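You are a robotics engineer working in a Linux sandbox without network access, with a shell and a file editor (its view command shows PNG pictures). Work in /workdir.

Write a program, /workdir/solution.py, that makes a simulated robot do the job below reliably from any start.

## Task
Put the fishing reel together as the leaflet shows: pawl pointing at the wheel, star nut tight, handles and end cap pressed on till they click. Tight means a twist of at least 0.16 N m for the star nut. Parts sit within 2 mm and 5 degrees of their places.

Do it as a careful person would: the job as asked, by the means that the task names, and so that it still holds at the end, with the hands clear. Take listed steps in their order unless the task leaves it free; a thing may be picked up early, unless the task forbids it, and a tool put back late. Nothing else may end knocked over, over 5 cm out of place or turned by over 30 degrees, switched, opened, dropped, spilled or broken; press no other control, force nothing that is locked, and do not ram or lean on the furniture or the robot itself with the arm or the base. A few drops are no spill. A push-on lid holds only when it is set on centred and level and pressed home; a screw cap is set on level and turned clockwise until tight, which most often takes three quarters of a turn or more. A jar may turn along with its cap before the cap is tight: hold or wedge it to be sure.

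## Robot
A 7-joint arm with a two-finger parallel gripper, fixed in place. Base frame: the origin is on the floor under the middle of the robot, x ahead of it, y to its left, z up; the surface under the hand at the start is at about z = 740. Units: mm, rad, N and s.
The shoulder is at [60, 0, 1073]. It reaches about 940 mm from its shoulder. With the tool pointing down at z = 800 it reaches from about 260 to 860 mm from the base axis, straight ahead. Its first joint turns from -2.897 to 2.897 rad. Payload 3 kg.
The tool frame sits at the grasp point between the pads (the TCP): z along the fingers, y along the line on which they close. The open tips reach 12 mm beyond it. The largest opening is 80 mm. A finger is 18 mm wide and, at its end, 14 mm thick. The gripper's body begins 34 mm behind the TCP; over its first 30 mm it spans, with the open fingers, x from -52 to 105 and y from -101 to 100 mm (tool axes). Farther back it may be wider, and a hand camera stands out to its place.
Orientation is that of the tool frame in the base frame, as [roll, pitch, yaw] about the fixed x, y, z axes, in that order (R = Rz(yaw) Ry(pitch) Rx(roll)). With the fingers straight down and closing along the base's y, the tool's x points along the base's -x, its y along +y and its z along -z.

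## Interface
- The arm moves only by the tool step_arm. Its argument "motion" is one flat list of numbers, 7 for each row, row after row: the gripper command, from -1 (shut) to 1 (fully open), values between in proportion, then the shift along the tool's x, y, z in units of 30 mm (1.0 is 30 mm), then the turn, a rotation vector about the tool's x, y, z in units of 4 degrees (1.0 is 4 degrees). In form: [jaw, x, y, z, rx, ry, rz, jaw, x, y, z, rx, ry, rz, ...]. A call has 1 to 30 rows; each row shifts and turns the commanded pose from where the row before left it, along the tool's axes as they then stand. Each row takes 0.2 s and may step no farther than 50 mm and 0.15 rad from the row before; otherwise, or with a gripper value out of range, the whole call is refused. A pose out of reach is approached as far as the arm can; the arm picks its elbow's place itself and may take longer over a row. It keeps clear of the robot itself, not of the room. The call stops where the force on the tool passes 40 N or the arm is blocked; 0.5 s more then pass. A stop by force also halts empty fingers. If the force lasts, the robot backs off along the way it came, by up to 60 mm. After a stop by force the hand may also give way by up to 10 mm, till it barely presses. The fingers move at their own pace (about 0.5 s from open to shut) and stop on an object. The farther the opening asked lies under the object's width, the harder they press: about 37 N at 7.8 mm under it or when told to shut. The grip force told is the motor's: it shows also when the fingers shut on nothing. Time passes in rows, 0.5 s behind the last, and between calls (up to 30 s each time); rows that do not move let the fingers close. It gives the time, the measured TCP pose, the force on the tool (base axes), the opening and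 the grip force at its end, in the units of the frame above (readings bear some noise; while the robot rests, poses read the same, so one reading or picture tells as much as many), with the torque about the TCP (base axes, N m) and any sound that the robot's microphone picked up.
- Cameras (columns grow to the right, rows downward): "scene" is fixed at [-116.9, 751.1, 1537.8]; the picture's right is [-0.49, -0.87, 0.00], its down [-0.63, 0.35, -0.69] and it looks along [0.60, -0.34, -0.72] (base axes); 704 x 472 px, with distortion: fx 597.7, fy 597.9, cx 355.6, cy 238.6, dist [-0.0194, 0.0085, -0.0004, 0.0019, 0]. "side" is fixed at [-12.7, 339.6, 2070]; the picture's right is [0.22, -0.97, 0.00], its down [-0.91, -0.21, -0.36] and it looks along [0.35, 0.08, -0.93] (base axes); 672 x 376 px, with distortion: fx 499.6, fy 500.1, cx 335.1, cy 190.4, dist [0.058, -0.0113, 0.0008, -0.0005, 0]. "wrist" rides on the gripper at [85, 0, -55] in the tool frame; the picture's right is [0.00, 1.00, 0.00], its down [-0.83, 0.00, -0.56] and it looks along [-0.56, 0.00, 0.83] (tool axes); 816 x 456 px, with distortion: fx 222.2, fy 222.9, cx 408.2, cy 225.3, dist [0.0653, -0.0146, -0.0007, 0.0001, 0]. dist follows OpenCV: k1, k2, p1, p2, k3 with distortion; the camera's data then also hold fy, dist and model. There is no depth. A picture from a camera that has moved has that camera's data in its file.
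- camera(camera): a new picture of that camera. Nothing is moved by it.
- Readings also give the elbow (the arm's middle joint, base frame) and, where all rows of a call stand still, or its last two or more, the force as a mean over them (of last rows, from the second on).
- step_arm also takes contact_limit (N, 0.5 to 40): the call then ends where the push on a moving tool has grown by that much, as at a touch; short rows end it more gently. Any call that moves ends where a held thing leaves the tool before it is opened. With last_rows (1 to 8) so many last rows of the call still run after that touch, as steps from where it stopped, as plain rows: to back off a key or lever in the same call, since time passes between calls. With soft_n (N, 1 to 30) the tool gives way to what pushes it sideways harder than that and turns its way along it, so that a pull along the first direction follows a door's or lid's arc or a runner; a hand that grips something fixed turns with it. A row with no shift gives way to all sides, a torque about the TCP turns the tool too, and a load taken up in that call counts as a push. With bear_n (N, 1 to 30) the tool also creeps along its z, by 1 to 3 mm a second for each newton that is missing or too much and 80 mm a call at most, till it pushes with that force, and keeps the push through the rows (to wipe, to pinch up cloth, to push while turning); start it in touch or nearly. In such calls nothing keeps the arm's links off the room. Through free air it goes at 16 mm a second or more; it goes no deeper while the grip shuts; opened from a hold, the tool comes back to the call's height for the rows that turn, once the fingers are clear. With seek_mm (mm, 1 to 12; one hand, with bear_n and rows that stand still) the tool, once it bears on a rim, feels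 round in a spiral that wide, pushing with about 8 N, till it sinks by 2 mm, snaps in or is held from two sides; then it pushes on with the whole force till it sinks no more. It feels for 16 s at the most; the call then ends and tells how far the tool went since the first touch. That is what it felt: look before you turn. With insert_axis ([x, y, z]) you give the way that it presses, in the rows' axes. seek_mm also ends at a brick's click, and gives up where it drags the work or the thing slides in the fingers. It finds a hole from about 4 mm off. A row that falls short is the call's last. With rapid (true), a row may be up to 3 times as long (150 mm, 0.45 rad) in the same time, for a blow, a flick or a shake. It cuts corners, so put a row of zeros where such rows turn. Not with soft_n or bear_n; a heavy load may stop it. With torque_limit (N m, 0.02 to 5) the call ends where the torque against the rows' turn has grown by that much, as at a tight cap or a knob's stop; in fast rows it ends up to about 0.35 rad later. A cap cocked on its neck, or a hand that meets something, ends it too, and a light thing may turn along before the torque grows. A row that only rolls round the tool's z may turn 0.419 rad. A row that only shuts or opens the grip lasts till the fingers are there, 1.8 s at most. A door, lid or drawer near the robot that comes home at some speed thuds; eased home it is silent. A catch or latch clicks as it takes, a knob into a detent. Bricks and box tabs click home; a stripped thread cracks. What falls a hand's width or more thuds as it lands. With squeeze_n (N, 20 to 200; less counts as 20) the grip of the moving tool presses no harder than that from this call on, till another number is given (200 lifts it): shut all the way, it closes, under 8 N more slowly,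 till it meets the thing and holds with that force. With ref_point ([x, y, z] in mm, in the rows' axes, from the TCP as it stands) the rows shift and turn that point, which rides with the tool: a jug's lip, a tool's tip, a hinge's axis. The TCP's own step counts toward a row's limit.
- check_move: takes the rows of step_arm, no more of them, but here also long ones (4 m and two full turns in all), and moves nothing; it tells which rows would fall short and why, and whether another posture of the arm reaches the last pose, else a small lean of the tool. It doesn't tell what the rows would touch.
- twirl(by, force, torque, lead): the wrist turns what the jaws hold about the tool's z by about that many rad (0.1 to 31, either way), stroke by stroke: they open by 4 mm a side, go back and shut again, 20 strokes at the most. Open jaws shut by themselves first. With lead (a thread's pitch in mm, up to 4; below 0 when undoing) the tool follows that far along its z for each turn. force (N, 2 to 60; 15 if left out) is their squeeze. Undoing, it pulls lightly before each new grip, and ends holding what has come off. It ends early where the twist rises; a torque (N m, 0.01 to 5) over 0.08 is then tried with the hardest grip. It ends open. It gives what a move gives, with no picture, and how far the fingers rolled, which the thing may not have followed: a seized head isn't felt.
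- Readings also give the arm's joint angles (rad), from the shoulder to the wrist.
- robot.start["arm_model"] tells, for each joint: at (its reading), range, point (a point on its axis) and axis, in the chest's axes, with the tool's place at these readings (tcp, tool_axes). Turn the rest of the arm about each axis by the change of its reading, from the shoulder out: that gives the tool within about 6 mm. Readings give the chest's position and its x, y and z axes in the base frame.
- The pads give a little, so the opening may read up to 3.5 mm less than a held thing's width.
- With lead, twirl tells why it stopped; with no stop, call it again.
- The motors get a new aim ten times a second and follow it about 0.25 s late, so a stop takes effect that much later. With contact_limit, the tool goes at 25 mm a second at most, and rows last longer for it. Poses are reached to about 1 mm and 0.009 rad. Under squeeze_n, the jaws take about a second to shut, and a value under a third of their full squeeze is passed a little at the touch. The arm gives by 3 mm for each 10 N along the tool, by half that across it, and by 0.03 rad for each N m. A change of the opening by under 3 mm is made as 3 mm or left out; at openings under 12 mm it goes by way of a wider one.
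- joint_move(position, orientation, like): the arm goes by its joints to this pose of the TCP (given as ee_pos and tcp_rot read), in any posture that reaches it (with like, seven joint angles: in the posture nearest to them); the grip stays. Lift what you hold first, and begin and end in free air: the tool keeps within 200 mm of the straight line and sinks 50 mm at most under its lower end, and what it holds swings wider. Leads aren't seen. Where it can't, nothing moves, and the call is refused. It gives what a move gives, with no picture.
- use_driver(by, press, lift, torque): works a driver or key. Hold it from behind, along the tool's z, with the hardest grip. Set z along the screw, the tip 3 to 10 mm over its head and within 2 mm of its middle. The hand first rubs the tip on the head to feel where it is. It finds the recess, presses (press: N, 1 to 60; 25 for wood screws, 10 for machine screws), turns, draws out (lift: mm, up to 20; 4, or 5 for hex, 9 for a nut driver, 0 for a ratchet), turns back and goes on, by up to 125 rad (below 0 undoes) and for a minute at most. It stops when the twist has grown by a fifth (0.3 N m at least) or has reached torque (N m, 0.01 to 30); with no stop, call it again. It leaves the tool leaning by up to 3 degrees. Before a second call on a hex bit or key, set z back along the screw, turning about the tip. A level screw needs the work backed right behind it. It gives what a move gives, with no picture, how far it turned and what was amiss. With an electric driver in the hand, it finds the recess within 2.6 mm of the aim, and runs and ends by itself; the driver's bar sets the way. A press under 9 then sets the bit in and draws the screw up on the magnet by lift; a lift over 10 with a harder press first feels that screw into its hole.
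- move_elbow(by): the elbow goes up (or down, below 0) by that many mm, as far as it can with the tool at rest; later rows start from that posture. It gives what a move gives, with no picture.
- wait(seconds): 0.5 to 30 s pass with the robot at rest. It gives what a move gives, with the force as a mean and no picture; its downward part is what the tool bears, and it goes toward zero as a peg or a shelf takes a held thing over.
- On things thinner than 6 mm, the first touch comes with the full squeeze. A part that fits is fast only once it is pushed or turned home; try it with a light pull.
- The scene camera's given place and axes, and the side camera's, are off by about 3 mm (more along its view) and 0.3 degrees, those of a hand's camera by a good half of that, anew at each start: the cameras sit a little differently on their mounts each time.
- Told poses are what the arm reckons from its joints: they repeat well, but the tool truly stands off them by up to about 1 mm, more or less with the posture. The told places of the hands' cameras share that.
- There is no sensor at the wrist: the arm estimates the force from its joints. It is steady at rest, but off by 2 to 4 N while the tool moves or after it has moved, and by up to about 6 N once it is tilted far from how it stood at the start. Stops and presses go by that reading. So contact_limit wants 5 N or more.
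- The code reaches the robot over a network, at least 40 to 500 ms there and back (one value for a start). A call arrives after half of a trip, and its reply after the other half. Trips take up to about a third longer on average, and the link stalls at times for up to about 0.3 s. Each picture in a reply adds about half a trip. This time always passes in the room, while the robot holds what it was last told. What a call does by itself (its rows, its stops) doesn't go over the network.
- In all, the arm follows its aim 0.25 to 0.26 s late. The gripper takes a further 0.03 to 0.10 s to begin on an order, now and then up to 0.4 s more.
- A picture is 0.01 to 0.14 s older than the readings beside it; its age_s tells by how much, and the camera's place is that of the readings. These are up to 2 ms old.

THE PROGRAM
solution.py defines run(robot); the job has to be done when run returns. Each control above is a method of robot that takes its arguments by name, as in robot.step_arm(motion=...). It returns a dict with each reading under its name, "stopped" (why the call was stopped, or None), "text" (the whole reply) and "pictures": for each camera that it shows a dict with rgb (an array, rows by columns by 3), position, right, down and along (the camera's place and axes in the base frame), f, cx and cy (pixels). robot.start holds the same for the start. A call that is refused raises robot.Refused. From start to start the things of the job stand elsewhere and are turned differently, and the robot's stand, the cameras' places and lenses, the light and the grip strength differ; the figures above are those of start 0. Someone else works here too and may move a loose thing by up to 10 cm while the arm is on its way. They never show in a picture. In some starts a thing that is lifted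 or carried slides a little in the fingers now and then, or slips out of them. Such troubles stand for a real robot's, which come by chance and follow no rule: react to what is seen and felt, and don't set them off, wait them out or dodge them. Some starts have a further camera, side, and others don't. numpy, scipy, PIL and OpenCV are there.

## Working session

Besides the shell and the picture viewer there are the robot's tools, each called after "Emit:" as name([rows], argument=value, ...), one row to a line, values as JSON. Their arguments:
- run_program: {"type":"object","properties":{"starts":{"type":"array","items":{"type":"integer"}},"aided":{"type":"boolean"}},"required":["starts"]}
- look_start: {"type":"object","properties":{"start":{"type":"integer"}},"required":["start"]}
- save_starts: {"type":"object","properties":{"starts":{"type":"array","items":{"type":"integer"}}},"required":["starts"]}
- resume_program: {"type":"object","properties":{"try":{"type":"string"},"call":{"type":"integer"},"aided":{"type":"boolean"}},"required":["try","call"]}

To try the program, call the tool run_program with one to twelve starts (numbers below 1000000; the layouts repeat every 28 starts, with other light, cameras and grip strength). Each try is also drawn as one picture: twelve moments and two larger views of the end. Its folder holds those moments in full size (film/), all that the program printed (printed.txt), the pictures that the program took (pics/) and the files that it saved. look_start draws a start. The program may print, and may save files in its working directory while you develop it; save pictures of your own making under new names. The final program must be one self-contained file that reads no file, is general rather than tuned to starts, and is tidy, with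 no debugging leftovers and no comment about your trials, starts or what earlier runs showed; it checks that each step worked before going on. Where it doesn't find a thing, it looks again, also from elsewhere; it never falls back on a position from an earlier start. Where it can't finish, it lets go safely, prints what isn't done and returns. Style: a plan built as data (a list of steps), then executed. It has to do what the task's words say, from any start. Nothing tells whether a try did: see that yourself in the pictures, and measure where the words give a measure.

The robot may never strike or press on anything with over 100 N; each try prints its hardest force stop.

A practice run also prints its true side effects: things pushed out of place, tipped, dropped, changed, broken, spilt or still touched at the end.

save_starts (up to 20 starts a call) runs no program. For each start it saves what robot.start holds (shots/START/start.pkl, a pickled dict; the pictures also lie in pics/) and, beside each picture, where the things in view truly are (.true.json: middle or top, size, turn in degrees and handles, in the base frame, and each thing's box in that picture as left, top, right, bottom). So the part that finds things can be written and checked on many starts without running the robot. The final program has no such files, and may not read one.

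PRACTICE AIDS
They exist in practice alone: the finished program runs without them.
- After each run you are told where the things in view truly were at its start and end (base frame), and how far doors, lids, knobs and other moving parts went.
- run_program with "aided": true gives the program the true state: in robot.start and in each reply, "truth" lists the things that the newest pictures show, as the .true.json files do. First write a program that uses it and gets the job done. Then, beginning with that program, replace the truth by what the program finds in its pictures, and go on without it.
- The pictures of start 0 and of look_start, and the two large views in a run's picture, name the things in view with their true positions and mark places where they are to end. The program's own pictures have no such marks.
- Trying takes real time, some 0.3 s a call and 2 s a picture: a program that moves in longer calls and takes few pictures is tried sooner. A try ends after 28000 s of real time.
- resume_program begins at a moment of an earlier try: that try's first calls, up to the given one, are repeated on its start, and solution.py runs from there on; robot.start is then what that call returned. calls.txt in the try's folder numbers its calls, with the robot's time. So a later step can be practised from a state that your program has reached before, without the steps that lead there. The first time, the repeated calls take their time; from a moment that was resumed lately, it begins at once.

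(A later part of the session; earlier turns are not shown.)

```bash
cd /workdir && cat src/c_vision.py && cat dev/t70.py && cat dev/ed.py dev/build.sh
```

```text
# ---------------------------------------------------------------- pictures

LIKELY, CREDIBLE, SURE, CERTAIN = 0.3, 0.38, 0.45, 0.62     # scores of a sighting
WHITE = np.log(255 + 8)


class View:
    """A picture with its camera, and the things that are known to stand in its way."""

    def __init__(self, picture, screens=(), shift=(0, 0, 0), table_tone=(0, 0, 0)):
        self.axes = np.array([picture['right'], picture['down'], picture['along']], float)
        self.eye = np.array(picture['position'], float) + np.dot(shift, self.axes)
        self.focal = np.array([picture['f'], picture.get('fy', picture['f'])])
        self.middle = np.array([picture['cx'], picture['cy']])
        self.distortion = picture.get('dist', [0] * 5)
        self.screens = list(screens)
        image = cv2.GaussianBlur(np.asarray(picture['rgb'], np.float32), (0, 0), 0.6)
        self.size = np.array(image.shape[1::-1])
        across, down = (cv2.Scharr(image, cv2.CV_32F, *way) / 32 for way in ((1, 0), (0, 1)))
        self.slopes = np.dstack([(a * b).mean(2) for a, b in ((across, across), (across, down), (down, down))])
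        self.light = cv2.GaussianBlur(image.mean(2), (0, 0), 2.5) + 40
        red, green, blue = np.moveaxis(np.log(image + 8), 2, 0)
        self.tones = np.dstack([red - green, blue - green, green])
        self.table_tone = np.array(table_tone, float)

    def project(self, points):
        local = (points - self.eye) @ self.axes.T
        depth = np.maximum(local[..., 2], 1e-3)
        x, y = np.clip(local[..., 0] / depth, -2, 2), np.clip(local[..., 1] / depth, -2, 2)
        k1, k2, p1, p2, k3 = self.distortion
        r2 = np.minimum(x * x + y * y, 5.0)
        scale = 1 + r2 * (k1 + r2 * (k2 + r2 * k3))
        bent = np.stack([x * scale + 2 * p1 * x * y + p2 * (r2 + 2 * x * x),
                         y * scale + p1 * (r2 + 2 * y * y) + 2 * p2 * x * y], -1)
        return bent * self.focal + self.middle

    def sees(self, points, screens=()):
        pixels = self.project(points)
        seen = ((pixels > 3) & (pixels < self.size - 4)).all(1) & ((points - self.eye) @ self.axes[2] > 10)
        for thing in (*self.screens, *screens):
            seen[seen] = thing.shape.entry(thing.pose, self.eye, points[seen]) >= 1
        return seen

    @staticmethod
    def sample(image, pixels):
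        """Reads an image at a 2-D array of pixel positions."""
        return cv2.remap(image, pixels.astype(np.float32), None, cv2.INTER_LINEAR, borderMode=cv2.BORDER_REPLICATE)

    def find_table_tone(self):
        """The colour of the blue-green table top, to which all other colours are referred."""
        tones = self.tones[::4, ::4].reshape(-1, 3)
        cloth = tones[(tones[:, 0] < -0.2) & (np.abs(tones[:, 1]) < 0.2)]
        return np.median(cloth if len(cloth) > 100 else tones, axis=0)

    def tones_at(self, points):
        return self.sample(self.tones, self.project(points)) - self.table_tone

    def likeness(self, colour, points):
        """From 0 to 1: how like the colour the picture is at a 2-D array of points. Where the red is at its brightest,
        it may fall somewhat short."""
        (means, spread), tones = colour, self.tones_at(points)
        reddest = WHITE - tones[..., 2] - self.table_tone[2] - self.table_tone[0]
        shown = [mean - np.multiply.outer(np.clip(mean[0] - reddest, 0, 0.3), [1, 0, 0]) for mean in np.atleast_2d(means)]
        return np.exp(-0.5 * np.min([(((tones - mean) / spread) ** 2).sum(-1) for mean in shown], axis=0))

    def contrast(self, pixels, normals):
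        """The strength of edges across the normals, in grey values per pixel, and the same from 0 to 1."""
        xx, xy, yy = np.moveaxis(self.sample(self.slopes, pixels), -1, 0)
        nx, ny = normals[..., 0], normals[..., 1]
        power = np.maximum(xx * nx * nx + 2 * xy * nx * ny + yy * ny * ny, 0)
        strength = np.sqrt(power)
        aligned = power / (xx + yy + 1e-6)
        return strength, aligned ** 2 * strength / (strength + 0.03 * self.sample(self.light, pixels))

    def trace(self, thing, screens=()):
        """The thing's visible edge points: in the room, in the picture, their normals there, and px per mm.
        Points that fall together in the picture count once."""
        points, tangents = thing.shape.edges(thing.pose, self.eye)
        seen = np.flatnonzero(self.sees(points, (thing, *screens)))
        cells = np.round(self.project(points[seen]) / self.focal * np.linalg.norm(thing.place - self.eye))
        seen = seen[np.unique(cells @ [1, 1j], return_index=True)[1]]
        points, tangents = points[seen], tangents[seen]
        pixels = self.project(points)
        motion = np.stack([self.project(points + 0.1 * axis) - pixels for axis in np.eye(3)], -1) / 0.1
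        along = unit(np.einsum('nij,nj->ni', motion, tangents))
        return points, pixels, np.c_[-along[:, 1], along[:, 0]], motion


def search(shape, poses, shifts, views, screens=()):
    """Tries every pose with every shift and gives the thing whose edges lie best in the views."""
    best_score, best_pose = -1.0, poses[0]
    for pose in poses:
        total, count = np.zeros(len(shifts)), 8.0
        for view in views:
            points, pixels, normals, motion = view.trace(Thing(shape, pose), screens)
            if len(points):
                total += view.contrast(pixels + np.einsum('nij,sj->sni', motion, shifts), normals)[1].sum(1)
                count += len(points)
        if total.max() / count > best_score:
            best_score, best_pose = total.max() / count, frame(shifts[total.argmax()]) @ pose
    return Thing(shape, best_pose)


def nearest_edges(view, pixels, normals, reach):
    """For each point, how far along its normal the likeliest edge lies (px), and how clear that edge is."""
    steps = np.arange(-reach - 0.5, reach + 0.6, 0.25)
    strength, clearness = view.contrast(pixels[:, None] + steps[:, None] * normals[:, None], normals[:, None])
    strength = cv2.GaussianBlur(strength, (7, 1), 1.5)
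    before, here, after = strength[:, :-2], strength[:, 1:-1], strength[:, 2:]
    merit = clearness[:, 1:-1] * ((here > before) & (here >= after))
    rows = np.arange(len(pixels))
    best = (merit * np.sqrt(here) * np.exp(-(steps[1:-1] / reach) ** 2)).argmax(1)
    a, b, c = before[rows, best], here[rows, best], after[rows, best]
    return steps[best + 1] + 0.125 * np.clip((c - a) / (2 * b - a - c + 1e-6), -1, 1), merit[rows, best]


def fit(thing, views, slack, screens=(), axes=np.eye(3), reaches=(3, 3, 2, 1.5, 1.25, 1.25)):
    """Moves the thing onto its edges in the views. slack tells how far it may be off along and about
    the axes. Gives the fitted thing and the share of its edges that were found."""
    scale = np.r_[slack[:3], np.radians(slack[3:])]
    state, pose, support = np.zeros(6), thing.pose, 0.0
    for reach in reaches:
        matrix, pull, found, count = np.eye(6), -state, 0.0, 8.0
        for view in views:
            points, pixels, normals, motion = view.trace(Thing(thing.shape, pose), screens)
            if len(points):
                offsets, clearness = nearest_edges(view, pixels, normals, reach)
                rates = np.einsum('ni,nij->nj', normals, motion)
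                rates = np.c_[rates @ axes, np.cross(points - pose[:3, 3], rates) @ axes] * scale
                weights = 3 * clearness ** 2 / (1 + (offsets / (0.35 * reach)) ** 2)
                matrix += rates.T @ (rates * weights[:, None])
                pull = pull + rates.T @ (weights * offsets)
                found += ((clearness > 0.35) & (np.abs(offsets) < 0.8)).sum()
                count += len(points)
        state = state + np.linalg.solve(matrix, pull)
        pose = thing.pose.copy()
        pose[:3, 3] += axes @ (state * scale)[:3]
        pose[:3, :3] = Rotation.from_rotvec(axes @ (state * scale)[3:]).as_matrix() @ pose[:3, :3]
        support = found / count
    return Thing(thing.shape, pose), support


def colour_match(thing, view, screens):
    """From 0 to 1: how well a part's colour shows in the view; a third of its points is enough.
    A mouth that faces the camera has to be dark."""
    (colour, points, _), = thing.shape.paints
    points = apply(thing.pose, points)
    points = points[view.sees(points, screens)]
    match = min(1.0, 3 * view.likeness(colour, points[None]).mean()) if len(points) else 0.0
    if thing.shape.mouth and thing.pose[:3, 2] @ unit(thing.place - view.eye) > 0.3:
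        mouth = apply(thing.pose, level(circle(0.55 * thing.shape.mouth), 0))
        brightness = np.median(view.tones_at(mouth[None])[..., 2])
        match *= np.interp(brightness, (-1.2, -0.7), (1, 0.6))
    return match


def ground_height(spots, things):
    """The height of whatever is uppermost at the spots."""
    floor = level(spots, TABLE_TOP)
    depth = np.ones(len(floor))
    for thing in things:
        near = np.linalg.norm(spots - thing.place[:2], axis=1) < np.linalg.norm(thing.shape.skin, axis=1).max()
        entry = thing.shape.entry(thing.pose, floor[near] + 300 * UP, floor[near], shrink=0)
        depth[near] = np.minimum(depth[near], entry)
    return TABLE_TOP + 300 * (1 - depth)


class Chart:
    """The table seen from above, put together from several views."""
    CELL = 2.5

    def __init__(self, views, middle, extent, supports=(), screens=()):
        self.views, self.screens = views, (*supports, *screens)
        self.grid = lattice(-extent, extent, -extent, extent, self.CELL) + middle[:2]
        spots, size = self.grid.reshape(-1, 2), self.grid.shape[:2]
        self.ground = maximum_filter(ground_height(spots, supports).reshape(size), 5)
        coarse = np.dstack([self.grid, self.ground + 12])[::2, ::2]
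        masks = [view.sees(coarse.reshape(-1, 3), self.screens).reshape(coarse.shape[:2]) for view in views]
        self.masks = [cv2.resize(mask.astype(np.float32), size[::-1]) for mask in masks]
        cloth = cv2.morphologyEx((self.likeness(TABLE, 0) > 0.4).astype(np.uint8), cv2.MORPH_OPEN, np.ones((9, 9)))
        hull = cv2.convexHull(cv2.findNonZero(cloth if cloth.any() else cloth + 1))
        self.on_table = cv2.fillConvexPoly(np.zeros(size, np.uint8), hull, 1)
        self.table_outline = self.grid[hull[:, 0, 1], hull[:, 0, 0]].astype(np.float32)

    def likeness(self, colour, height):
        points = np.dstack([self.grid, self.ground + height])
        total = sum(view.likeness(colour, points) * mask for view, mask in zip(self.views, self.masks))
        return (total / np.maximum(sum(self.masks), 1)).astype(np.float32)

    def response(self, image, inside, outside):
        """At every cell, the image's mean over the offsets inside less its mean over those outside."""
        reach = int(np.abs(np.r_[inside, outside]).max() / self.CELL) + 2
        kernel = np.zeros((2 * reach + 1,) * 2, np.float32)
        for offsets, sign in ((inside, 1), (outside, -1)):
            np.add.at(kernel, tuple((offsets / self.CELL + reach).round().astype(int).T), sign / max(len(offsets), 1))
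        return cv2.filter2D(image, -1, kernel, borderType=cv2.BORDER_CONSTANT)

    def peaks(self, kind, poses, count):
        """Where the kind's colours show best in one of these poses."""
        images = [self.likeness(colour, apply(poses[0], inside)[:, 2].mean()) for colour, inside, _ in kind.shape.paints]
        best, choice = np.zeros(self.ground.shape), np.zeros(self.ground.shape, int)
        for index, pose in enumerate(poses):
            turn = frame(yaw=heading(pose[:3, 1]) - 90)
            score = np.prod([np.maximum(self.response(image, apply(pose, inside)[:, :2], apply(turn, level(outside, 0))[:, :2]), 0)
                             for image, (_, inside, outside) in zip(images, kind.shape.paints)], axis=0) * self.on_table
            choice[score > best] = index
            best = np.maximum(best, score)
        best **= 1 / len(images)
        cells = np.argwhere((best == maximum_filter(best, 9)) & (best > 0.1))
        cells = sorted(map(tuple, cells), key=lambda cell: -best[cell])[:count]
        return [(best[cell], frame((*self.grid[cell], self.ground[cell])), poses[choice[cell]]) for cell in cells]

    def find_base(self):
        """The reel's base, which is set up with its front to the robot; None if it is not seen."""
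        bearing = heading(self.grid.mean((0, 1)))
        found = self.find(BASE, 1, [[frame(yaw=bearing + turn) for turn in range(-87, 88, 6)]])
        return next((base for score, base in found if score > LIKELY), None)

    def find(self, kind, count=3, stances=None):
        """The likeliest sightings of a kind of thing, as (score, thing), best first."""
        found = []
        shifts = level(lattice(-7.5, 7.5, -7.5, 7.5, 1.5).reshape(-1, 2), 0)
        for poses in stances or kind.stances(6 if kind.period == 180 else 15):
            for strength, spot, stance in self.peaks(kind, poses, count + 1):
                nearby = poses if kind in PARTS else [frame(yaw=turn) @ stance for turn in np.arange(-4.5, 5, 1.5)]
                thing = search(kind.shape, [spot @ pose for pose in nearby], shifts, self.views, self.screens)
                thing, support = fit(thing, self.views, (3, 3, kind in PARTS, 0, 0, 5), self.screens)
                found.append((np.sqrt(strength * support), thing))
        best = []
        for score, thing in sorted(found, key=lambda sighting: -sighting[0]):
            if all(np.linalg.norm(kind.middle(thing) - kind.middle(other)) > 18 for _, other in best):
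                best.append((score, thing))
        return best[:count]

exec(open('/workdir/dev/lib.py').read())
ims=[]
for run,pic,k,spot in (('050_start157',28,BEARING,(657,81,836)),('050_start157',29,BEARING,(650,81,836)),('045_start134',38,BEARING,(634,33,836)),('045_start134',73,BEARING,(654,32,836)),('050_start157',34,BEARING,(634,129,744)),('050_start157',41,BEARING,(634,129,744)),('050_start157',42,BEARING,(634,129,744)),('045_start134',55,BEARING,(737,159,753)),('045_start134',56,BEARING,(737,159,753)),('050_start166',15,PAWL,(555,406,781))):
    j,v=replay(run,pic); j.bench.fallen.add(k); scr=j.bench.fixed(); s,t=j.eye.measure(k,np.array(spot,float),[v])
    if t is None: continue
    px=v.trace(t,scr)[1]; sv=np.linalg.svd(px-px.mean(0))[1]; pts=apply(t.pose,t.shape.paints[0][1])
    print(run,pic,round(s,2),'col',round(colour_match(t,v,scr),2),np.median(v.tones_at(pts[None])[0],0),'thin',round(sv[1]/sv[0],2),len(px),round(lean_of(t.pose)))
    ims.append(draw(v.p,v,[t],scr,size=240,pad=22))
sheet(ims,5)
import re
B,C,D,E,F,G=['/workdir/src/'+x+'.py' for x in 'b_models c_vision d_arm e_bench f_moves g_job'.split()]
A='/workdir/src/a_head.py'
def sub(f,a,b,n=1):
    s=open(f).read(); assert s.count(a)>=1,(f,a); open(f,'w').write(s.replace(a,b) if n==0 else s.replace(a,b,n))
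def method(f,name,new):
    """replace a method (4-space indent) by new text"""
    s=open(f).read(); m=re.search(r'^    def '+name+r'\(.*?(?=^    (def|@|# ----) ?|^\S|\Z)',s,re.S|re.M); assert m,name
    tail=re.search(r'\n*\Z',m.group(0)).group(0)
    open(f,'w').write(s[:m.start()]+(new.strip('\n')+tail if new else '')+s[m.end():])
#!/bin/bash
cd /workdir; cat src/*.py "$@" > solution.py; python3 -m py_compile solution.py && wc -l solution.py
```

```bash
cd /workdir && cat src/d_arm.py src/e_bench.py
```

```text
# ---------------------------------------------------------------- the arm

LIGHT_TOUCH, FIRM_PUSH = 6.0, 34.0
GENTLE_SQUEEZE, FULL_SQUEEZE = 20.0, 200.0
PLAY = 11.0         # how much wider than a part the fingers open


def between(start, goal, stride, turn):
    """Tool poses in even steps from start, which is left out, to goal."""
    change = goal - start
    count = int(max(np.linalg.norm(change[:3]) / stride, np.abs(change[3:]).max() / turn)) + 1
    return [start + change * step / count for step in range(1, count + 1)]


def lifted(pose, by):
    return pose + [0, 0, by, 0, 0]


def tool_pose(point, spot, yaw, tilt):
    """The tool's pose that brings a point, given in the tool's axes, to a spot in the room."""
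    return np.r_[spot - apply(tool_frame([0, 0, 0, yaw, tilt]), point), yaw, tilt]


class Arm:
    """Moves the tool, always from its measured pose. load is the held thing, in the tool's axes;
    gripped is the opening at which the fingers last came to rest."""
    YAW_RANGE = (-108, 198)
    FULL_STRETCH = 700.0

    def __init__(self, robot):
        self.robot, self.reading = robot, robot.start
        self.shoulder = np.add(robot.start['chest position'], robot.start['arm_model']['point'][0])
        self.opening, self.gripped, self.load, self.snapped = 80.0, 80.0, None, False

    @property
    def place(self):
        return np.array(self.reading['ee_pos'], float)

    @property
    def tool(self):
        tool = frame(self.place)
        tool[:3, :3] = Rotation.from_euler('xyz', self.reading['tcp_rot']).as_matrix()
        return tool

    @property
    def pose(self):
        """The yaw counts whole turns, as the last joint does."""
        tool = self.tool
        rough_yaw = heading(self.place) - np.degrees(self.reading['joint angles'][6])
        yaw = rough_yaw + wrap(heading(tool[:3, 1]) - 90 - rough_yaw)
        return np.r_[self.place, yaw, heading([-tool[2, 2], tool[:3, 2] @ towards_yaw(yaw)])]

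    @property
    def width(self):
        return self.reading['gripper_width']

    @property
    def force(self):
        return np.array(self.reading.get('mean force', self.reading['contact_force']), float)

    @property
    def held(self):
        return Thing(self.load.shape, self.tool @ self.load.pose)

    @property
    def kind(self):
        return next(kind for kind in PARTS if kind.shape is self.load.shape)

    @property
    def is_wound_up(self):
        """Whether the shoulder or the wrist has turned over, so that joints near their stops."""
        first, _, third, _, fifth, sixth, _ = np.degrees(self.reading['joint angles'])
        return max(abs(first - heading(self.place)), abs(third), abs(fifth) * (sixth < 0)) > 95

    def stretch(self, pose):
        """How far the wrist is from the shoulder in this pose."""
        tool = tool_frame(pose)
        hand = apply(tool, [0, 0, -207]) - self.shoulder
        return np.hypot(hand @ tool[:3, 2], np.linalg.norm(np.cross(hand, tool[:3, 2])) - 88)

    def yaws_at(self, spot, yaws):
        """Those of the yaws, give or take whole turns, that the last joint allows over a spot."""
        least, most = heading(spot) + np.array(self.YAW_RANGE)
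        return [yaw for yaw in least + (np.asarray(yaws) - least) % 360 if yaw <= most]

    def rows(self, frames, stride=45.0, turn=8.0):
        rows, last = [], self.tool
        for goal in frames:
            shift = goal[:3, 3] - last[:3, 3]
            spin = Rotation.from_matrix(last[:3, :3].T @ goal[:3, :3]).as_rotvec()
            count = int(max(np.linalg.norm(shift) / stride, np.degrees(np.linalg.norm(spin)) / turn)) + 1
            for done in np.arange(count) / count:
                axes = last[:3, :3] @ Rotation.from_rotvec(spin * done).as_matrix()
                rows.append([self.opening / 40 - 1, *(shift @ axes / count / 30), *(np.degrees(spin) / count / 4)])
            last = goal
        return rows

    def frames(self, poses):
        corners = [self.pose, *poses]
        return [tool_frame(pose) for start, goal in zip(corners, poses) for pose in between(start, goal, 1000, 31)]

    def take_in(self, reading):
        """Notes a reply; tells whether the call ran to its end. After a slip the fingers open, lest they hold a post."""
        self.reading = reading
        self.snapped |= any(line.startswith('heard') and ('snap' in line or 'click' in line)
                            for line in reading['text'].splitlines())
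        if self.load and (self.width < 0.75 * self.gripped - 1 or 'left the tool' in (reading['stopped'] or '')):
            slip = Slip(self.kind, self.held.place)
            self.grip(self.gripped + PLAY)
            raise slip
        return not reading['stopped'] and 'out of reach' not in reading['text']

    def send(self, rows, **options):
        try:
            return all(self.take_in(self.robot.step_arm(motion=np.ravel(rows[at:at + 30]).tolist(), **options))
                       for at in range(0, len(rows), 30))
        except self.robot.Refused as refusal:
            raise Setback(f'a move was refused: {refusal}') from refusal

    def can_follow(self, poses):
        rows = self.rows(self.frames(poses), 1000, 45)
        return len(rows) <= 30 and 'every row is in reach' in self.robot.check_move(motion=np.ravel(rows).tolist())['text']

    def follow(self, poses, stride=45.0):
        if not self.send(self.rows(self.frames(poses), stride)):
            raise Setback('the arm was stopped on its way')

    def shift(self, by, stride=20.0, **options):
        return self.send(self.rows([frame(by) @ self.tool], stride), **options)

    def settle(self, pose, within=0.4):
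        """Goes straight to a pose nearby, and takes up what the joints' friction leaves."""
        for _ in range(6):
            miss = pose - self.pose
            if np.hypot(*miss[:2]) < within and abs(miss[2]) < 0.8 and np.abs(miss[3:]).max() < 0.8:
                break
            self.follow([self.pose + miss * (1.0 if np.abs(miss).max() > 2 else 0.7)], stride=15)

    def seek(self):
        """From a touch, feels round for a hole and sinks into it with a light push; tells whether it found one."""
        self.send(self.rows([self.tool]) * 3, bear_n=LIGHT_TOUCH, seek_mm=4, insert_axis=(-UP @ self.tool[:3, :3]).tolist())
        return 'sank' in (self.reading['stopped'] or '')

    def draw(self, way):
        """Moves sideways with a light push downward."""
        self.send(self.rows([frame(way) @ self.tool], 3), bear_n=LIGHT_TOUCH, insert_axis=(-UP @ self.tool[:3, :3]).tolist())

    def grip(self, opening, squeeze=FULL_SQUEEZE):
        self.opening, self.load = min(opening, 80.0), None
        done = self.send(self.rows([self.tool]), squeeze_n=squeeze)
        self.gripped = self.width
        return done

    def shut(self):
        """Closes the fingers, gently at first; tells whether they did so without riding up on something."""
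        height = self.place[2]
        return all(self.grip(0, squeeze) and self.place[2] < height + 2.5 for squeeze in (GENTLE_SQUEEZE, FULL_SQUEEZE))

    def unwind(self, pose):
        """Raises the elbow and, if there is a way, goes to a pose in a posture like that of the start. It needs free air all round."""
        like = [np.radians(heading(pose)), *self.robot.start['joint angles'][1:6], 0.0]
        orientation = Rotation.from_matrix(tool_frame(pose)[:3, :3]).as_euler('xyz')
        with contextlib.suppress(self.robot.Refused):
            self.take_in(self.robot.move_elbow(by=300))
            self.take_in(self.robot.joint_move(position=pose[:3].tolist(), orientation=orientation.tolist(), like=like))

    def twirl(self, **options):
        self.take_in(self.robot.twirl(**options))
        self.opening = self.width
        return self.reading['stopped'] or ''

    def picture(self):
        return self.robot.camera(camera='wrist')['pictures']['wrist']

# ---------------------------------------------------------------- the bench

class Bench:
    """What is known to be on the table. The poses of the mounted parts are in the base's axes."""

    def __init__(self):
        self.base = self.rack = self.leaflet = self.table_outline = None
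        self.loose = {kind: [] for kind in PARTS}
        self.mounted, self.home, self.fallen = {}, [], set()

    def on_reel(self, step):
        return Thing(step.part.shape, self.base.pose @ self.mounted[step])

    def mount(self, step, thing):
        self.mounted[step] = np.linalg.inv(self.base.pose) @ thing.pose

    def unmount(self, step):
        self.mounted.pop(step, None)
        self.home = [other for other in self.home if other is not step]

    def seated(self, step):
        """Notes that the step's part is home."""
        yaw = self.on_reel(step).yaw
        if step.facing is not None:
            yaw -= step.part.period * round(self.turn_of(step, 360) / step.part.period)
        self.mount(step, Thing(step.part.shape, frame(self.seat(step), yaw)))
        self.home += [step] * (step not in self.home)
        if not self.missing(step.part):
            self.loose[step.part] = []

    def turn_of(self, step, period):
        """How far the step's part is turned from the way that it is to face."""
        return wrap(self.on_reel(step).yaw - self.base.yaw - step.facing, period)

    @property
    def spool_step(self):
        return next((step for step in self.home if step.part is SPOOL), None)

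    def fixed(self, but=None):
        return [self.base, self.rack, self.leaflet, *(self.on_reel(step) for step in self.mounted if step is not but)]

    def things(self, but=None):
        loose = [thing for things in self.loose.values() for thing in things if thing is not but]
        return self.fixed(but) + loose

    def cloud(self, but=None):
        return np.concatenate([apply(thing.pose, thing.shape.skin) for thing in self.things(but)])

    def note(self, kind, thing):
        """A loose part has been measured: it takes the place of all that was sighted there, but for what it lies on."""
        for other, things in self.loose.items():
            things[:] = [old for old in things if old.heights[1] < thing.heights[0] + 2 or (
                np.linalg.norm(other.middle(old) - kind.middle(thing)) > 16 and old.shape.gap(old.pose, kind.middle(thing)[None]) > 0)]
        self.loose[kind].insert(0, thing)

    def missing(self, kind):
        return sum(step.part is kind and step not in self.mounted for step in PLAN)

    def dropped(self, kind, place):
        """A part has fallen from a place: it is sought under there first, and may have landed on its side."""
        self.fallen.add(kind)
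        self.loose[kind].insert(0, Thing(kind.shape, frame((*place[:2], ground_height(place[None, :2], self.fixed())[0]))))

    def is_on_base(self, kind, thing):
        return self.base.shape.gap(self.base.pose, level(kind.middle(thing)[None, :2], TABLE_TOP + 14)) < 0

    def is_free(self, kind, thing):
        """Whether a sighting can be of a loose part: on the reel only after a fall, and not where one is mounted."""
        return (kind in self.fallen or not self.is_on_base(kind, thing)) and all(
            np.linalg.norm((kind.middle(thing) - self.on_reel(step).place)[:2]) > 16 for step in self.mounted)

    def taken(self, kind, thing):
        """A part is in the hand, so that its other sightings on the reel were false."""
        self.loose[kind] = [other for other in self.loose[kind] if other is not thing and not self.is_on_base(kind, other)]

    def post(self, step):
        """The top of the spindle or pin that the step's part goes on."""
        if step.post in HANDLE_PINS:
            return apply(self.on_reel(self.spool_step).pose, HANDLE_PINS[step.post])
        return apply(self.base.pose, SPINDLE_TOP if step.post == 'spindle' else PAWL_PIN)

    def seat(self, step):
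        """Where the foot of the step's part belongs."""
        return np.r_[self.post(step)[:2], TABLE_TOP + step.seat]

    def ridges(self):
        return [self.rack.pose @ frame((0, y, RIDGE_TOP)) for y in RIDGES]

    def supports(self, kind):
        """What a part may rest on: the fixed things, or after a fall also the spool and the other parts, if they are where they seem."""
        others = [thing for other, things in self.loose.items() if other is not kind for thing in things]
        spool = [thing for thing in others if thing.shape is SPOOL.shape][:1]
        return [self.fixed() + spool, self.fixed() + others] if kind in self.fallen else [self.fixed()]

    def rests(self, kind, spot):
        """The ways in which a part near a spot may rest, as (height of the ground, poses that look alike)."""
        spots = spot[:2] + np.r_[circle(5, 6), circle(11, 12), circle(17, 18)]
        heights = np.unique(np.round([ground_height(spots, things) for things in self.supports(kind)], 1))
        heights = heights[np.diff(heights, append=np.inf) > 0.6][:6]
        propped = [(height, kind.leanings()) for height in heights[:-1] if kind.width > 2 * kind.height]
        return [(height, poses) for height in heights for poses in kind.stances(15, kind in self.fallen)] + propped

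    def bears(self, kind, thing):
        """Whether a part in this pose neither cuts into what is under it nor would fall."""
        foot = np.concatenate([circle(share * kind.width / 2, int(40 * share)) for share in (0.4, 0.7, 0.95)])
        points = apply(thing.pose, np.r_[kind.shape.skin, level(foot, 0)])

        def rests_on(things):
            gaps = points[:, 2] - ground_height(points[:, :2], things)
            feet = (points[gaps < 2.5, :2] - kind.middle(thing)[:2]).astype(np.float32)
            return np.percentile(gaps, 8) > -2.5 and len(feet) > 0 and cv2.pointPolygonTest(cv2.convexHull(feet), (0, 0), True) > -5
        return any(map(rests_on, self.supports(kind)))

    def clearance(self, pose, opening, cloud, load=None, floor=-np.inf):
        """The gap between the hand, with its load, and the table's things; the fingers may come down to floor."""
        tool, hand = tool_frame(pose), hand_shape(round(opening))
        gap = min(BODY.gap(tool, cloud), hand.gap(tool, cloud[cloud[:, 2] > floor]),
                  apply(tool, BODY.skin)[:, 2].min() - TABLE_TOP)
        if floor < TABLE_TOP:
            gap = min(gap, apply(tool, hand.skin)[:, 2].min() - TABLE_TOP)
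        if load:
            gap = min(gap, load.shape.gap(tool @ load.pose, cloud), apply(tool @ load.pose, load.shape.skin)[:, 2].min() - TABLE_TOP)
        return gap

    def hides(self, pose, spot):
        """Whether a spot is out of the camera's sight from this pose of the tool."""
        eye = apply(tool_frame(pose), CAMERA)
        return any(thing.shape.entry(thing.pose, eye, spot[None])[0] < 1 for thing in self.fixed())

    def room(self, spots, but=None):
        """How far each spot is from the table's edge and from its things, the high ones counting as nearer."""
        cloud = self.cloud(but)
        return np.array([min(np.min(np.linalg.norm(cloud[:, :2] - spot[:2], axis=1) - np.minimum(cloud[:, 2] - TABLE_TOP, 50)),
                             cv2.pointPolygonTest(self.table_outline, tuple(spot[:2]), True)) for spot in spots])

    def free_spots(self, near):
        """Spots on the table with room for the hand all round, the nearest first."""
        spots = lattice(-700, 700, -700, 700, 25).reshape(-1, 2)
        spots = spots[np.abs(np.linalg.norm(spots, axis=1) - 520) < 130]
        cost = np.linalg.norm(spots - near[:2], axis=1) - 10 * np.minimum(self.room(spots), 70)
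        return level(spots[np.argsort(cost)], TABLE_TOP)


# ---------------------------------------------------------------- seeing

class Eye:
    """Finds and measures things with the hand's camera."""

    def __init__(self, arm, bench):
        self.arm, self.bench = arm, bench
        self.shift, self.table_tone, self.base_fits = np.zeros(3), np.zeros(3), 0

    def look(self):
        hand = Thing(hand_shape(round(self.arm.width)), self.arm.tool)
        return View(self.arm.picture(), [hand], self.shift, self.table_tone)

    def in_hand(self):
        return [self.arm.held] if self.arm.load else []

    def calibrate(self):
        """Finds where the camera truly sits from the open fingers in its picture; tells whether they were seen."""
        view, tool = View(self.arm.picture()), self.arm.tool
        shifts = np.array(list(itertools.product(np.arange(-5.6, 5.7, 0.7), repeat=3)))
        pads, support = fit(search(pad_shape(self.arm.width), [tool], shifts, [view]), [view], (5, 5, 5, 0, 0, 0))
        self.shift, self.table_tone = view.axes @ (tool[:3, 3] - pads.place), view.find_table_tone()
        return support >= 0.5

    def find_fixtures(self, views, middle):
        """Finds the base, the rack and the leaflet behind them; tells whether all were seen."""
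        bench, chart = self.bench, Chart(views, middle, 600)
        base, racks = chart.find_base(), [rack for score, rack in chart.find(RACK, 1) if score > CREDIBLE]
        if not (base and racks) or np.linalg.norm(racks[0].place - base.place) < 115:
            return False
        facing = [[frame(yaw=base.yaw + turn) for turn in range(-30, 31, 5)]]
        for _, leaflet in chart.find(LEAFLET, 4, facing):
            if 100 < apply(np.linalg.inv(base.pose), leaflet.place)[0] < 330:
                sideways = np.outer(np.arange(-80, 81, 1.5), leaflet.pose[:3, 1])
                bench.leaflet = fit(search(LEAFLET.shape, [leaflet.pose], sideways, views), views, (3, 3, 0, 0, 0, 1))[0]
                bench.base, bench.rack, bench.table_outline = base, racks[0], chart.table_outline
                return True
        return False

    def chart(self, views, middle, extent):
        base, rack, leaflet, *mounted = self.bench.fixed()
        return Chart(views, middle, extent, [base, rack, *mounted], [leaflet])

    def refit(self, thing, view, screens):
        """A thing that stands level, measured anew; None where it is not seen."""
        shifts = level(lattice(-3, 3, -3, 3, 0.75).reshape(-1, 2), 0)
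        thing = search(thing.shape, [thing.pose], shifts, [view], screens)
        thing, support = fit(thing, [view], (1.5, 1.5, 0, 0, 0, 1.5), screens)
        return thing if support > 0.3 else None

    def refit_base(self, view):
        """Measures the base anew. One view tells little of the distance, so that is averaged over all."""
        bench, ahead = self.bench, towards_yaw(self.arm.pose[3])
        base = self.refit(bench.base, view, [*bench.fixed()[1:], *self.in_hand()])
        if base:
            self.base_fits += 1
            farther = (base.place - bench.base.place) @ ahead
            bench.base = Thing(base.shape, frame(-ahead * farther * (1 - 1 / self.base_fits)) @ base.pose)

    def refit_spool(self, view):
        """Measures the spool's turn by its pins and handles, the next of which may be on or not. Tells whether it was seen."""
        bench, spool = self.bench, self.bench.on_reel(self.bench.spool_step)
        handles = [step for step in bench.home if step.post in HANDLE_PINS]
        screens = [*self.in_hand(), *(bench.on_reel(step) for step in bench.home if step not in (*handles, bench.spool_step))]
        turned = [spool.pose @ frame(yaw=turn) for turn in range(-60, 61)]
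        shifts = np.outer(np.arange(-2, 2.1, 1), towards_yaw(self.arm.pose[3]))
        marks = [marks_shape(covered) for covered in range(len(handles), min(len(handles) + (not self.arm.load), 2) + 1)]
        found, support = max((fit(search(shape, turned, shifts, [view], screens), [view], (0.5, 0.5, 0, 0, 0, 2), screens)
                              for shape in marks), key=lambda fitted: fitted[1])
        if support > LIKELY:
            bench.mount(bench.spool_step, Thing(spool.shape, frame(spool.place, found.yaw)))
            for step in handles:
                bench.seated(step)
        return support > LIKELY

    def measure(self, kind, spot, views):
        """The part that rests near a spot, as (score, thing). The last view is the newest."""
        screens, best = self.bench.fixed(), (0.0, None)
        views = [view for view in views[:-1] if np.linalg.norm(spot - view.eye) < 220 and view.sees(spot[None], screens)] + views[-1:]
        wide, narrow = (level(lattice(-reach, reach, -reach, reach, 1).reshape(-1, 2), 0) for reach in (12, 1))
        for height, poses in self.bench.rests(kind, spot):
            thing = search(kind.shape, [frame((*spot[:2], height)) @ pose for pose in poses], wide, views, screens)
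            middle, lean = kind.middle(thing), lean_of(thing.pose)
            turns = range(-9, 10, 3) if 5 < lean < 175 else kind.yaws(3)
            thing = search(kind.shape, [frame(middle, turn) @ frame(-middle) @ thing.pose for turn in turns], narrow, views, screens)
            rocking = 2.5 if 5 < lean < 60 else 0.1
            fits = [fit(thing, [view], (2, 2, 0.03, rocking, rocking, 5), screens) for view in views]
            score = np.mean([support * colour_match(fitted, view, screens) for (fitted, support), view in zip(fits, views)])
            thing = fits[-1][0]
            sight, afloat = thing.place - views[-1].eye, thing.heights[0] - height
            thing.pose[:3, 3] -= sight * afloat / sight[2]
            if score > best[0] and self.bench.bears(kind, thing):
                best = score, thing
        return best

    def locate(self, kind, guess, views):
        """The likeliest part of this kind at the guess or else not far from it, as (score, thing)."""
        bench, spot = self.bench, kind.middle(guess)
        if np.linalg.norm(spot - bench.rack.place) < 120:
            bench.rack = self.refit(bench.rack, views[-1], bench.things(bench.rack)[2:]) or bench.rack
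        found = [self.measure(kind, spot, views)]
        if found[0][0] < SURE:
            others = [other for _, other in self.chart(views[-1:], spot, 150).find(kind, 2) if bench.is_free(kind, other)]
            found += [self.measure(kind, kind.middle(other), views) for other in others]
        return max(found, key=lambda sighting: sighting[0])

    def measure_load(self, view):
        """Measures how the held part lies between the fingers: much as it was, unless it has plainly slid or swung.
        Tells whether it was seen."""
        tool, held, kind, screens = self.arm.tool, self.arm.held, self.arm.kind, self.bench.fixed()
        axes = np.c_[unit(tool[:3, 0] * [1, 1, 0]), tool[:3, 1], UP]
        thing = search(kind.shape, [held.pose], lattice(-1.5, 1.5, -3, 3, 0.5).reshape(-1, 2) @ axes.T[1:], [view], screens)
        held = Thing(kind.shape, frame((thing.place - held.place) * [1, 1, 0]) @ held.pose)
        thing, support = fit(thing, [view], (0.3, 0.3, 2, 0, 1, 2), screens, axes)
        middle = frame(kind.middle(held), self.arm.pose[3])
        swung = [middle @ frame(pitch=pitch) @ np.linalg.inv(middle) @ held.pose for pitch in range(-40, 41, 4)]
        slid = search(kind.shape, swung, lattice(-6, 6, -9, 4.5, 0.75).reshape(-1, 2) @ axes.T[::2], [view], screens)
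        slid, slid_support = fit(slid, [view], (1, 0.3, 1, 0, 3, 2), screens, axes)
        if slid_support > support + 0.2 and colour_match(slid, view, screens) > 0.8 * colour_match(thing, view, screens):
            thing, support = slid, slid_support
        if support > 0.25:
            self.arm.load = Thing(kind.shape, np.linalg.inv(tool) @ thing.pose)
        return support > 0.25

    def inspect(self, step, view):
        """The step's part as it sits on its post; None if it is not there."""
        bench, kind = self.bench, step.part
        self.refit_base(view)
        bench.unmount(step)
        seat, screens = bench.seat(step), bench.fixed()
        heights = np.arange(0, bench.post(step)[2] - seat[2] + 3, 6)
        shifts = lattice(-2, 2, -3, 3, 0.5).reshape(-1, 2) @ [view.axes[0], UP]
        poses = [frame(seat + UP * height, yaw) for height in heights for yaw in kind.yaws(3)]
        thing, support = fit(search(kind.shape, poses, shifts, [view], screens), [view], (0.2, 0.2, 2, 1, 1, 5), screens)
        if support * colour_match(thing, view, screens) < LIKELY:
            return None
        bench.mount(step, thing)
        return thing
```

```bash
cd /workdir && cat src/f_moves.py
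```

```text
# ---------------------------------------------------------------- planning moves

HOVER = 55.0        # the height over a grasp from which the part is measured
ASTRIDE = 15.0      # the opening with which the fingertips pass down the spindle
PALM_ROOM = 31.0    # how far the grasp point may go below the spindle's top


class Planner:
    """Chooses poses and ways for the hand that are in reach and clear of the things.
    failed: the poses that came to nothing since a part was last taken; those like them are shunned."""

    def __init__(self, arm, bench):
        self.arm, self.bench, self.failed = arm, bench, []

    def route(self, goal):
        """Up, across at the lowest clear height, and down; None if there is no such way.
        In a wide turn the tool stands upright, since in line with the forearm it may turn the wrist over."""
        arm, start, cloud = self.arm, self.arm.pose, self.bench.cloud()
        for height in np.arange(max(start[2], goal[2]), TABLE_TOP + 420, 20):
            first, last = lifted(start, height - start[2]), lifted(goal, height - goal[2])
            for detour in (0, 120):
                via = (first + last) / 2 - np.r_[detour * towards_yaw(heading(first + last)), 0, 0]
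                via[4] -= np.clip(abs(goal[3] - start[3]) / 2 - 5, 0, max(via[4], 0))
                path = [first, *between(first, via, 18, 7), *between(via, last, 18, 7)]
                if all(arm.stretch(pose) < arm.FULL_STRETCH + 8 and self.bench.clearance(pose, arm.opening, cloud, arm.load) > 12
                       for pose in path):
                    return [first, first, via, last, last, goal]
        return None

    def travel(self, goal):
        route = self.route(goal)
        if route is None:
            raise Setback('there is no clear way')
        self.failed.append(goal)
        self.arm.follow(route)
        self.failed.pop()

    def strain(self, pose):
        """The cost of an arm that is nearly stretched out or much folded."""
        stretch = self.arm.stretch(pose)
        return np.inf if stretch > self.arm.FULL_STRETCH else max(0, stretch - 645) / 15 + max(0, 440 - stretch) / 25

    def effort(self, pose):
        change = np.abs(pose - self.arm.pose)
        distrust = 4 * sum(np.abs(np.delete(pose - failed, 2)).max() < 20 for failed in self.failed)
        return self.strain(pose) + abs(pose[3] - heading(pose)) / 90 + change[3] / 120 + change[4] / 40 + distrust

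    def choose(self, options, rate):
        """The best pose in reach, or None. options: (cost, pose); rate gives a pose's further cost and its last form."""
        rated = []
        for cost, pose in sorted(((cost + self.effort(pose), pose) for cost, pose in options), key=lambda option: option[0]):
            if cost == np.inf or (len(rated) > 20 and cost > min(total for total, _ in rated) + 2):
                break
            further, pose = rate(pose)
            if further < np.inf:
                rated.append((cost + further, pose))
        for _, pose in sorted(rated, key=lambda option: option[0])[:12]:
            route = self.route(lifted(pose, HOVER))
            if route and self.arm.can_follow([*route, pose]):
                return pose
        return None

    @staticmethod
    def tightness(gap):
        return max(0, 12 - gap) / 2.5 if gap > 1.5 else np.inf

    def roomiest(self, options, opening, cloud, floor):
        return self.choose(options, lambda pose: (self.tightness(self.bench.clearance(pose, opening, cloud, floor=floor)), pose))

    def grasp(self, kind, thing, for_mounting):
        """The tool's pose for taking a part: so that it can be mounted, or else just so that it can be shifted."""
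        bench, axis, lean = self.bench, thing.pose[:3, 2], lean_of(thing.pose)
        spot, opening = apply(thing.pose, UP * kind.hold), kind.width + PLAY
        on_head = lean > 172
        if kind.is_on_edge(thing) or (on_head and for_mounting):
            return None
        if lean > 8 and not on_head:
            yaws = heading(axis) + np.array([0, 180])
        else:
            yaws = thing.yaw + np.arange(0, 360, kind.grip_period if for_mounting else min(kind.grip_period, 180))
        options = []
        for yaw in self.arm.yaws_at(spot, yaws):
            along = lean * np.cos(np.radians(yaw - heading(axis)))
            least, best, most = kind.tilts if for_mounting else (along - 44, along + 28 * on_head, along + 32)
            options += [(abs(tilt - best) / 10, np.r_[spot, yaw, tilt - along])
                        for tilt in {best, *np.arange(most, least - 1, -4)} if -50 < tilt - along < 40]
        others, cloud = bench.things(thing), bench.cloud(thing)
        tip = level(lattice(-11, 11, kind.width / 2 - 2, opening / 2 + 16, 2.75).reshape(-1, 2), 12)
        core = apply(thing.pose, np.outer(np.arange(0.125, kind.height, 0.25), UP))

        def rate(pose):
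            tips = apply(tool_frame(pose), np.r_[tip, tip * [1, -1, 1]])
            rise = max(0, np.max(ground_height(tips[:, :2], others) + 1.5 - tips[:, 2]))
            pose = lifted(pose, rise)
            gripped = apply(np.linalg.inv(tool_frame(pose)), core)
            overlap = 0.25 * np.sum((np.abs(gripped[:, 0]) < 9) & (gripped[:, 2] < 12 + 1.5 * (rise > 1.5)))
            if overlap < 2.75:
                return np.inf, pose
            gap = bench.clearance(pose, opening, cloud, floor=kind.middle(thing)[2] + 2)
            hidden = bench.hides(lifted(pose, HOVER), core[-1])
            return rise / 3 + max(0, 6 - overlap) / 1.5 + 3 * hidden + self.tightness(gap), pose
        return self.choose(options, rate)

    def pinch(self, kind, thing):
        """The tool's pose for taking a hemmed-in part across whatever the fingers can get at; None if there is none."""
        cloud, foot = self.bench.cloud(thing), np.r_[kind.middle(thing)[:2], thing.heights[0] + 2]
        options = [(abs(tilt) / 14 + abs(aside) / 3, np.r_[foot + aside * towards_yaw(yaw) + UP * (12 + abs(tilt) / 13), yaw, tilt])
                   for yaw in self.arm.yaws_at(foot, range(0, 360, 15)) for tilt in range(-42, 29, 14) for aside in (-5, 0, 5)]

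        def rate(pose):
            opening = self.span(thing, pose) + PLAY
            gap = self.bench.clearance(pose, opening, cloud, floor=foot[2]) if opening < 80 else 0
            return opening / 4 + self.tightness(gap), pose
        return self.choose(options, rate)

    @staticmethod
    def span(thing, pose):
        """How wide a thing is along the line on which the fingers close; infinite where they would meet a slope."""
        points, (bottom, top) = apply(thing.pose, thing.shape.skin), thing.heights
        across = points @ towards_yaw(pose[3] + 90)
        steep = np.ptp(across[points[:, 2] > min(bottom + 4.5, (bottom + top) / 2)]) > np.ptp(across) - 2
        return np.ptp(across) if steep else np.inf

    def upright_tilt(self):
        axis = self.arm.load.pose[:3, 2]
        return heading([-axis[2], -axis[0]])

    def holding_at(self, foot, yaw):
        """The tool's pose that holds the load upright with its foot at a spot."""
        return tool_pose(self.arm.load.place, foot, yaw, self.upright_tilt())

    def load_yaw(self):
        """The upright load's yaw less the tool's."""
        return heading((tool_frame(self.holding_at(np.zeros(3), 0)) @ self.arm.load.pose)[:, 0])

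    def lowest(self, step, pose):
        """A pose over the step's post, raised to where the palm keeps off the spindle's top."""
        return lifted(pose, max(0, self.bench.post(step)[2] - PALM_ROOM - pose[2])) if step.post == 'spindle' else pose

    def mounting(self, step):
        """The tool's pose at the end of setting the load on its post."""
        bench, cloud, seat = self.bench, self.bench.cloud(), self.bench.seat(step)
        yaws = np.arange(0, 360, 10)
        if step.facing is not None:
            yaws = bench.base.yaw + step.facing - self.load_yaw() + np.arange(0, 360, step.part.period)
        options = [(0, self.lowest(step, self.holding_at(seat, yaw))) for yaw in self.arm.yaws_at(seat, yaws)]
        return self.roomiest(options, step.part.width + PLAY, cloud, seat[2] + 6)

    def tips_at(self, spot, tilts):
        """The ways of putting the fingertips' lowest edge on a spot."""
        return [(abs(tilt) / 8, tool_pose([9 * np.sign(tilt), 0, 12], spot, yaw, tilt))
                for tilt in tilts for yaw in self.arm.yaws_at(spot, np.arange(0, 360, 10))]

    def pressing(self, step, height):
        """The tool's pose with the fingertips at this height on the axis of the step's post."""
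        options = self.tips_at(np.r_[self.bench.post(step)[:2], height], (0, 28, -47))
        return self.roomiest(options, self.arm.opening, self.bench.cloud(step), height + 0.5)

    def viewing(self, spot):
        """A pose of the tool from which a spot is seen from close by; from another side, if the tool is over it already."""
        arm, bench, cloud = self.arm, self.bench, self.bench.cloud()
        over_it = np.linalg.norm((arm.place - spot)[:2]) < 5
        options = [(height / 40 + abs(tilt) / 15 + 4 * (over_it and abs(yaw - arm.pose[3]) < 45), np.r_[spot + UP * height, yaw, tilt])
                   for height in (45, 75, 110, 150) for tilt in (0, -25, 25) for yaw in arm.yaws_at(spot, np.arange(0, 360, 30))]

        def rate(pose):
            hidden = bench.hides(pose, spot + 5 * towards_yaw(pose[3] + 180))
            return 8 * hidden + self.tightness(bench.clearance(pose, arm.opening, cloud, arm.load) - 8), pose
        return self.choose(options, rate)

    def dragging(self, kind, thing):
        """The shut fingertips' pose on top of a hemmed-in part, and the way along which it is drawn into the open."""
        bench, cloud = self.bench, self.bench.cloud(thing)
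        top = np.r_[kind.middle(thing)[:2], thing.heights[1]]
        beside = cloud[cloud[:, 2] > thing.heights[0] + 3]
        least = min(2, kind.shape.gap(thing.pose, beside) - 0.5)
        ways = np.array([length * towards_yaw(yaw) for yaw in range(0, 360, 15) for length in (30, 60) if all(
            kind.shape.gap(frame(gone * towards_yaw(yaw)) @ thing.pose, beside) > least for gone in range(5, length + 1, 5))])
        for way in ways[np.argsort(-bench.room(top + ways, thing))][:6] if len(ways) else ():
            swept = np.concatenate([cloud - way * share for share in (0, 0.33, 0.67, 1)])
            pose = self.roomiest(self.tips_at(top, range(-35, 22, 7)), 0, swept, top[2] - 1)
            if pose is not None and self.arm.stretch(pose + np.r_[way, 0, 0]) < self.arm.FULL_STRETCH:
                return pose, way
        return None

    def tipping(self, kind, thing):
        """The tool's poses for taking a part that stands on its side by its faces, and for setting it on the rack's edge
        so far out that it tips flat."""
        arm, bench, cloud = self.arm, self.bench, self.bench.cloud(thing)
        bottom, top = thing.heights
        spot = np.r_[kind.middle(thing)[:2], top + 6]
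        options = [(abs(tilt) / 10 + rise, np.r_[spot + UP * rise, yaw, tilt]) for tilt in (0, -20, 20) for rise in (0, 2)
                   for yaw in arm.yaws_at(spot, heading(thing.pose[:3, 2]) + np.array([90, 270]))]
        grasp = self.roomiest(options, kind.height + PLAY, cloud, bottom + 2)
        if grasp is None:
            return None
        edges = [(x, y, RACK_TOP + grasp[2] - bottom) for x in (-32.5, 32.5) for y in (-68, -25, 25, 68)]
        options = [(0, np.r_[edge, yaw, grasp[4]]) for edge in apply(bench.rack.pose, edges)
                   for yaw in arm.yaws_at(edge, bench.rack.yaw + np.array([90, 270]))]
        brink = self.roomiest(options, kind.height + 2 * PLAY, cloud, TABLE_TOP + RACK_TOP + 1)
        return None if brink is None else (grasp, brink)

    def parking(self):
        """The tool's pose that lays the load on a free spot, turned so that it is easy to take again."""
        arm, bench, kind, cloud = self.arm, self.bench, self.arm.kind, self.bench.cloud()
        tilt = self.upright_tilt()
        on_side = kind.can_lie and abs(tilt) > 40
        tilt = np.clip(tilt - 90 * np.sign(tilt) * on_side, -45, 30)
        tool = tool_frame([0, 0, 0, 0, tilt])
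        laid = tool @ arm.load.pose
        depth = -min(apply(laid, kind.shape.skin)[:, 2].min(), apply(tool, hand_shape(round(arm.width)).skin)[:, 2].min())
        pointing = heading(laid[:, 2] if on_side else laid[:, 0])

        def rate(pose):
            again = np.r_[pose[:3], pose[3] + pointing, -35 if on_side else kind.tilts[1]] if on_side or kind is PAWL else pose
            if len(arm.yaws_at(pose, [again[3] - 10, again[3] + 10])) < 2:
                return np.inf, pose
            gap = min(bench.clearance(each, kind.width + PLAY, cloud, floor=TABLE_TOP + 1) for each in (pose, again))
            gap = kind.shape.gap(tool_frame(pose) @ arm.load.pose, cloud, gap)
            return self.tightness(gap) + 2 * self.strain(again), pose
        spots = bench.free_spots(arm.place)[:30:2]
        return self.choose([(rank / 4, np.r_[spot + UP * depth, yaw, tilt]) for rank, spot in enumerate(spots)
                            for yaw in arm.yaws_at(spot, range(0, 360, 30))], rate)
```

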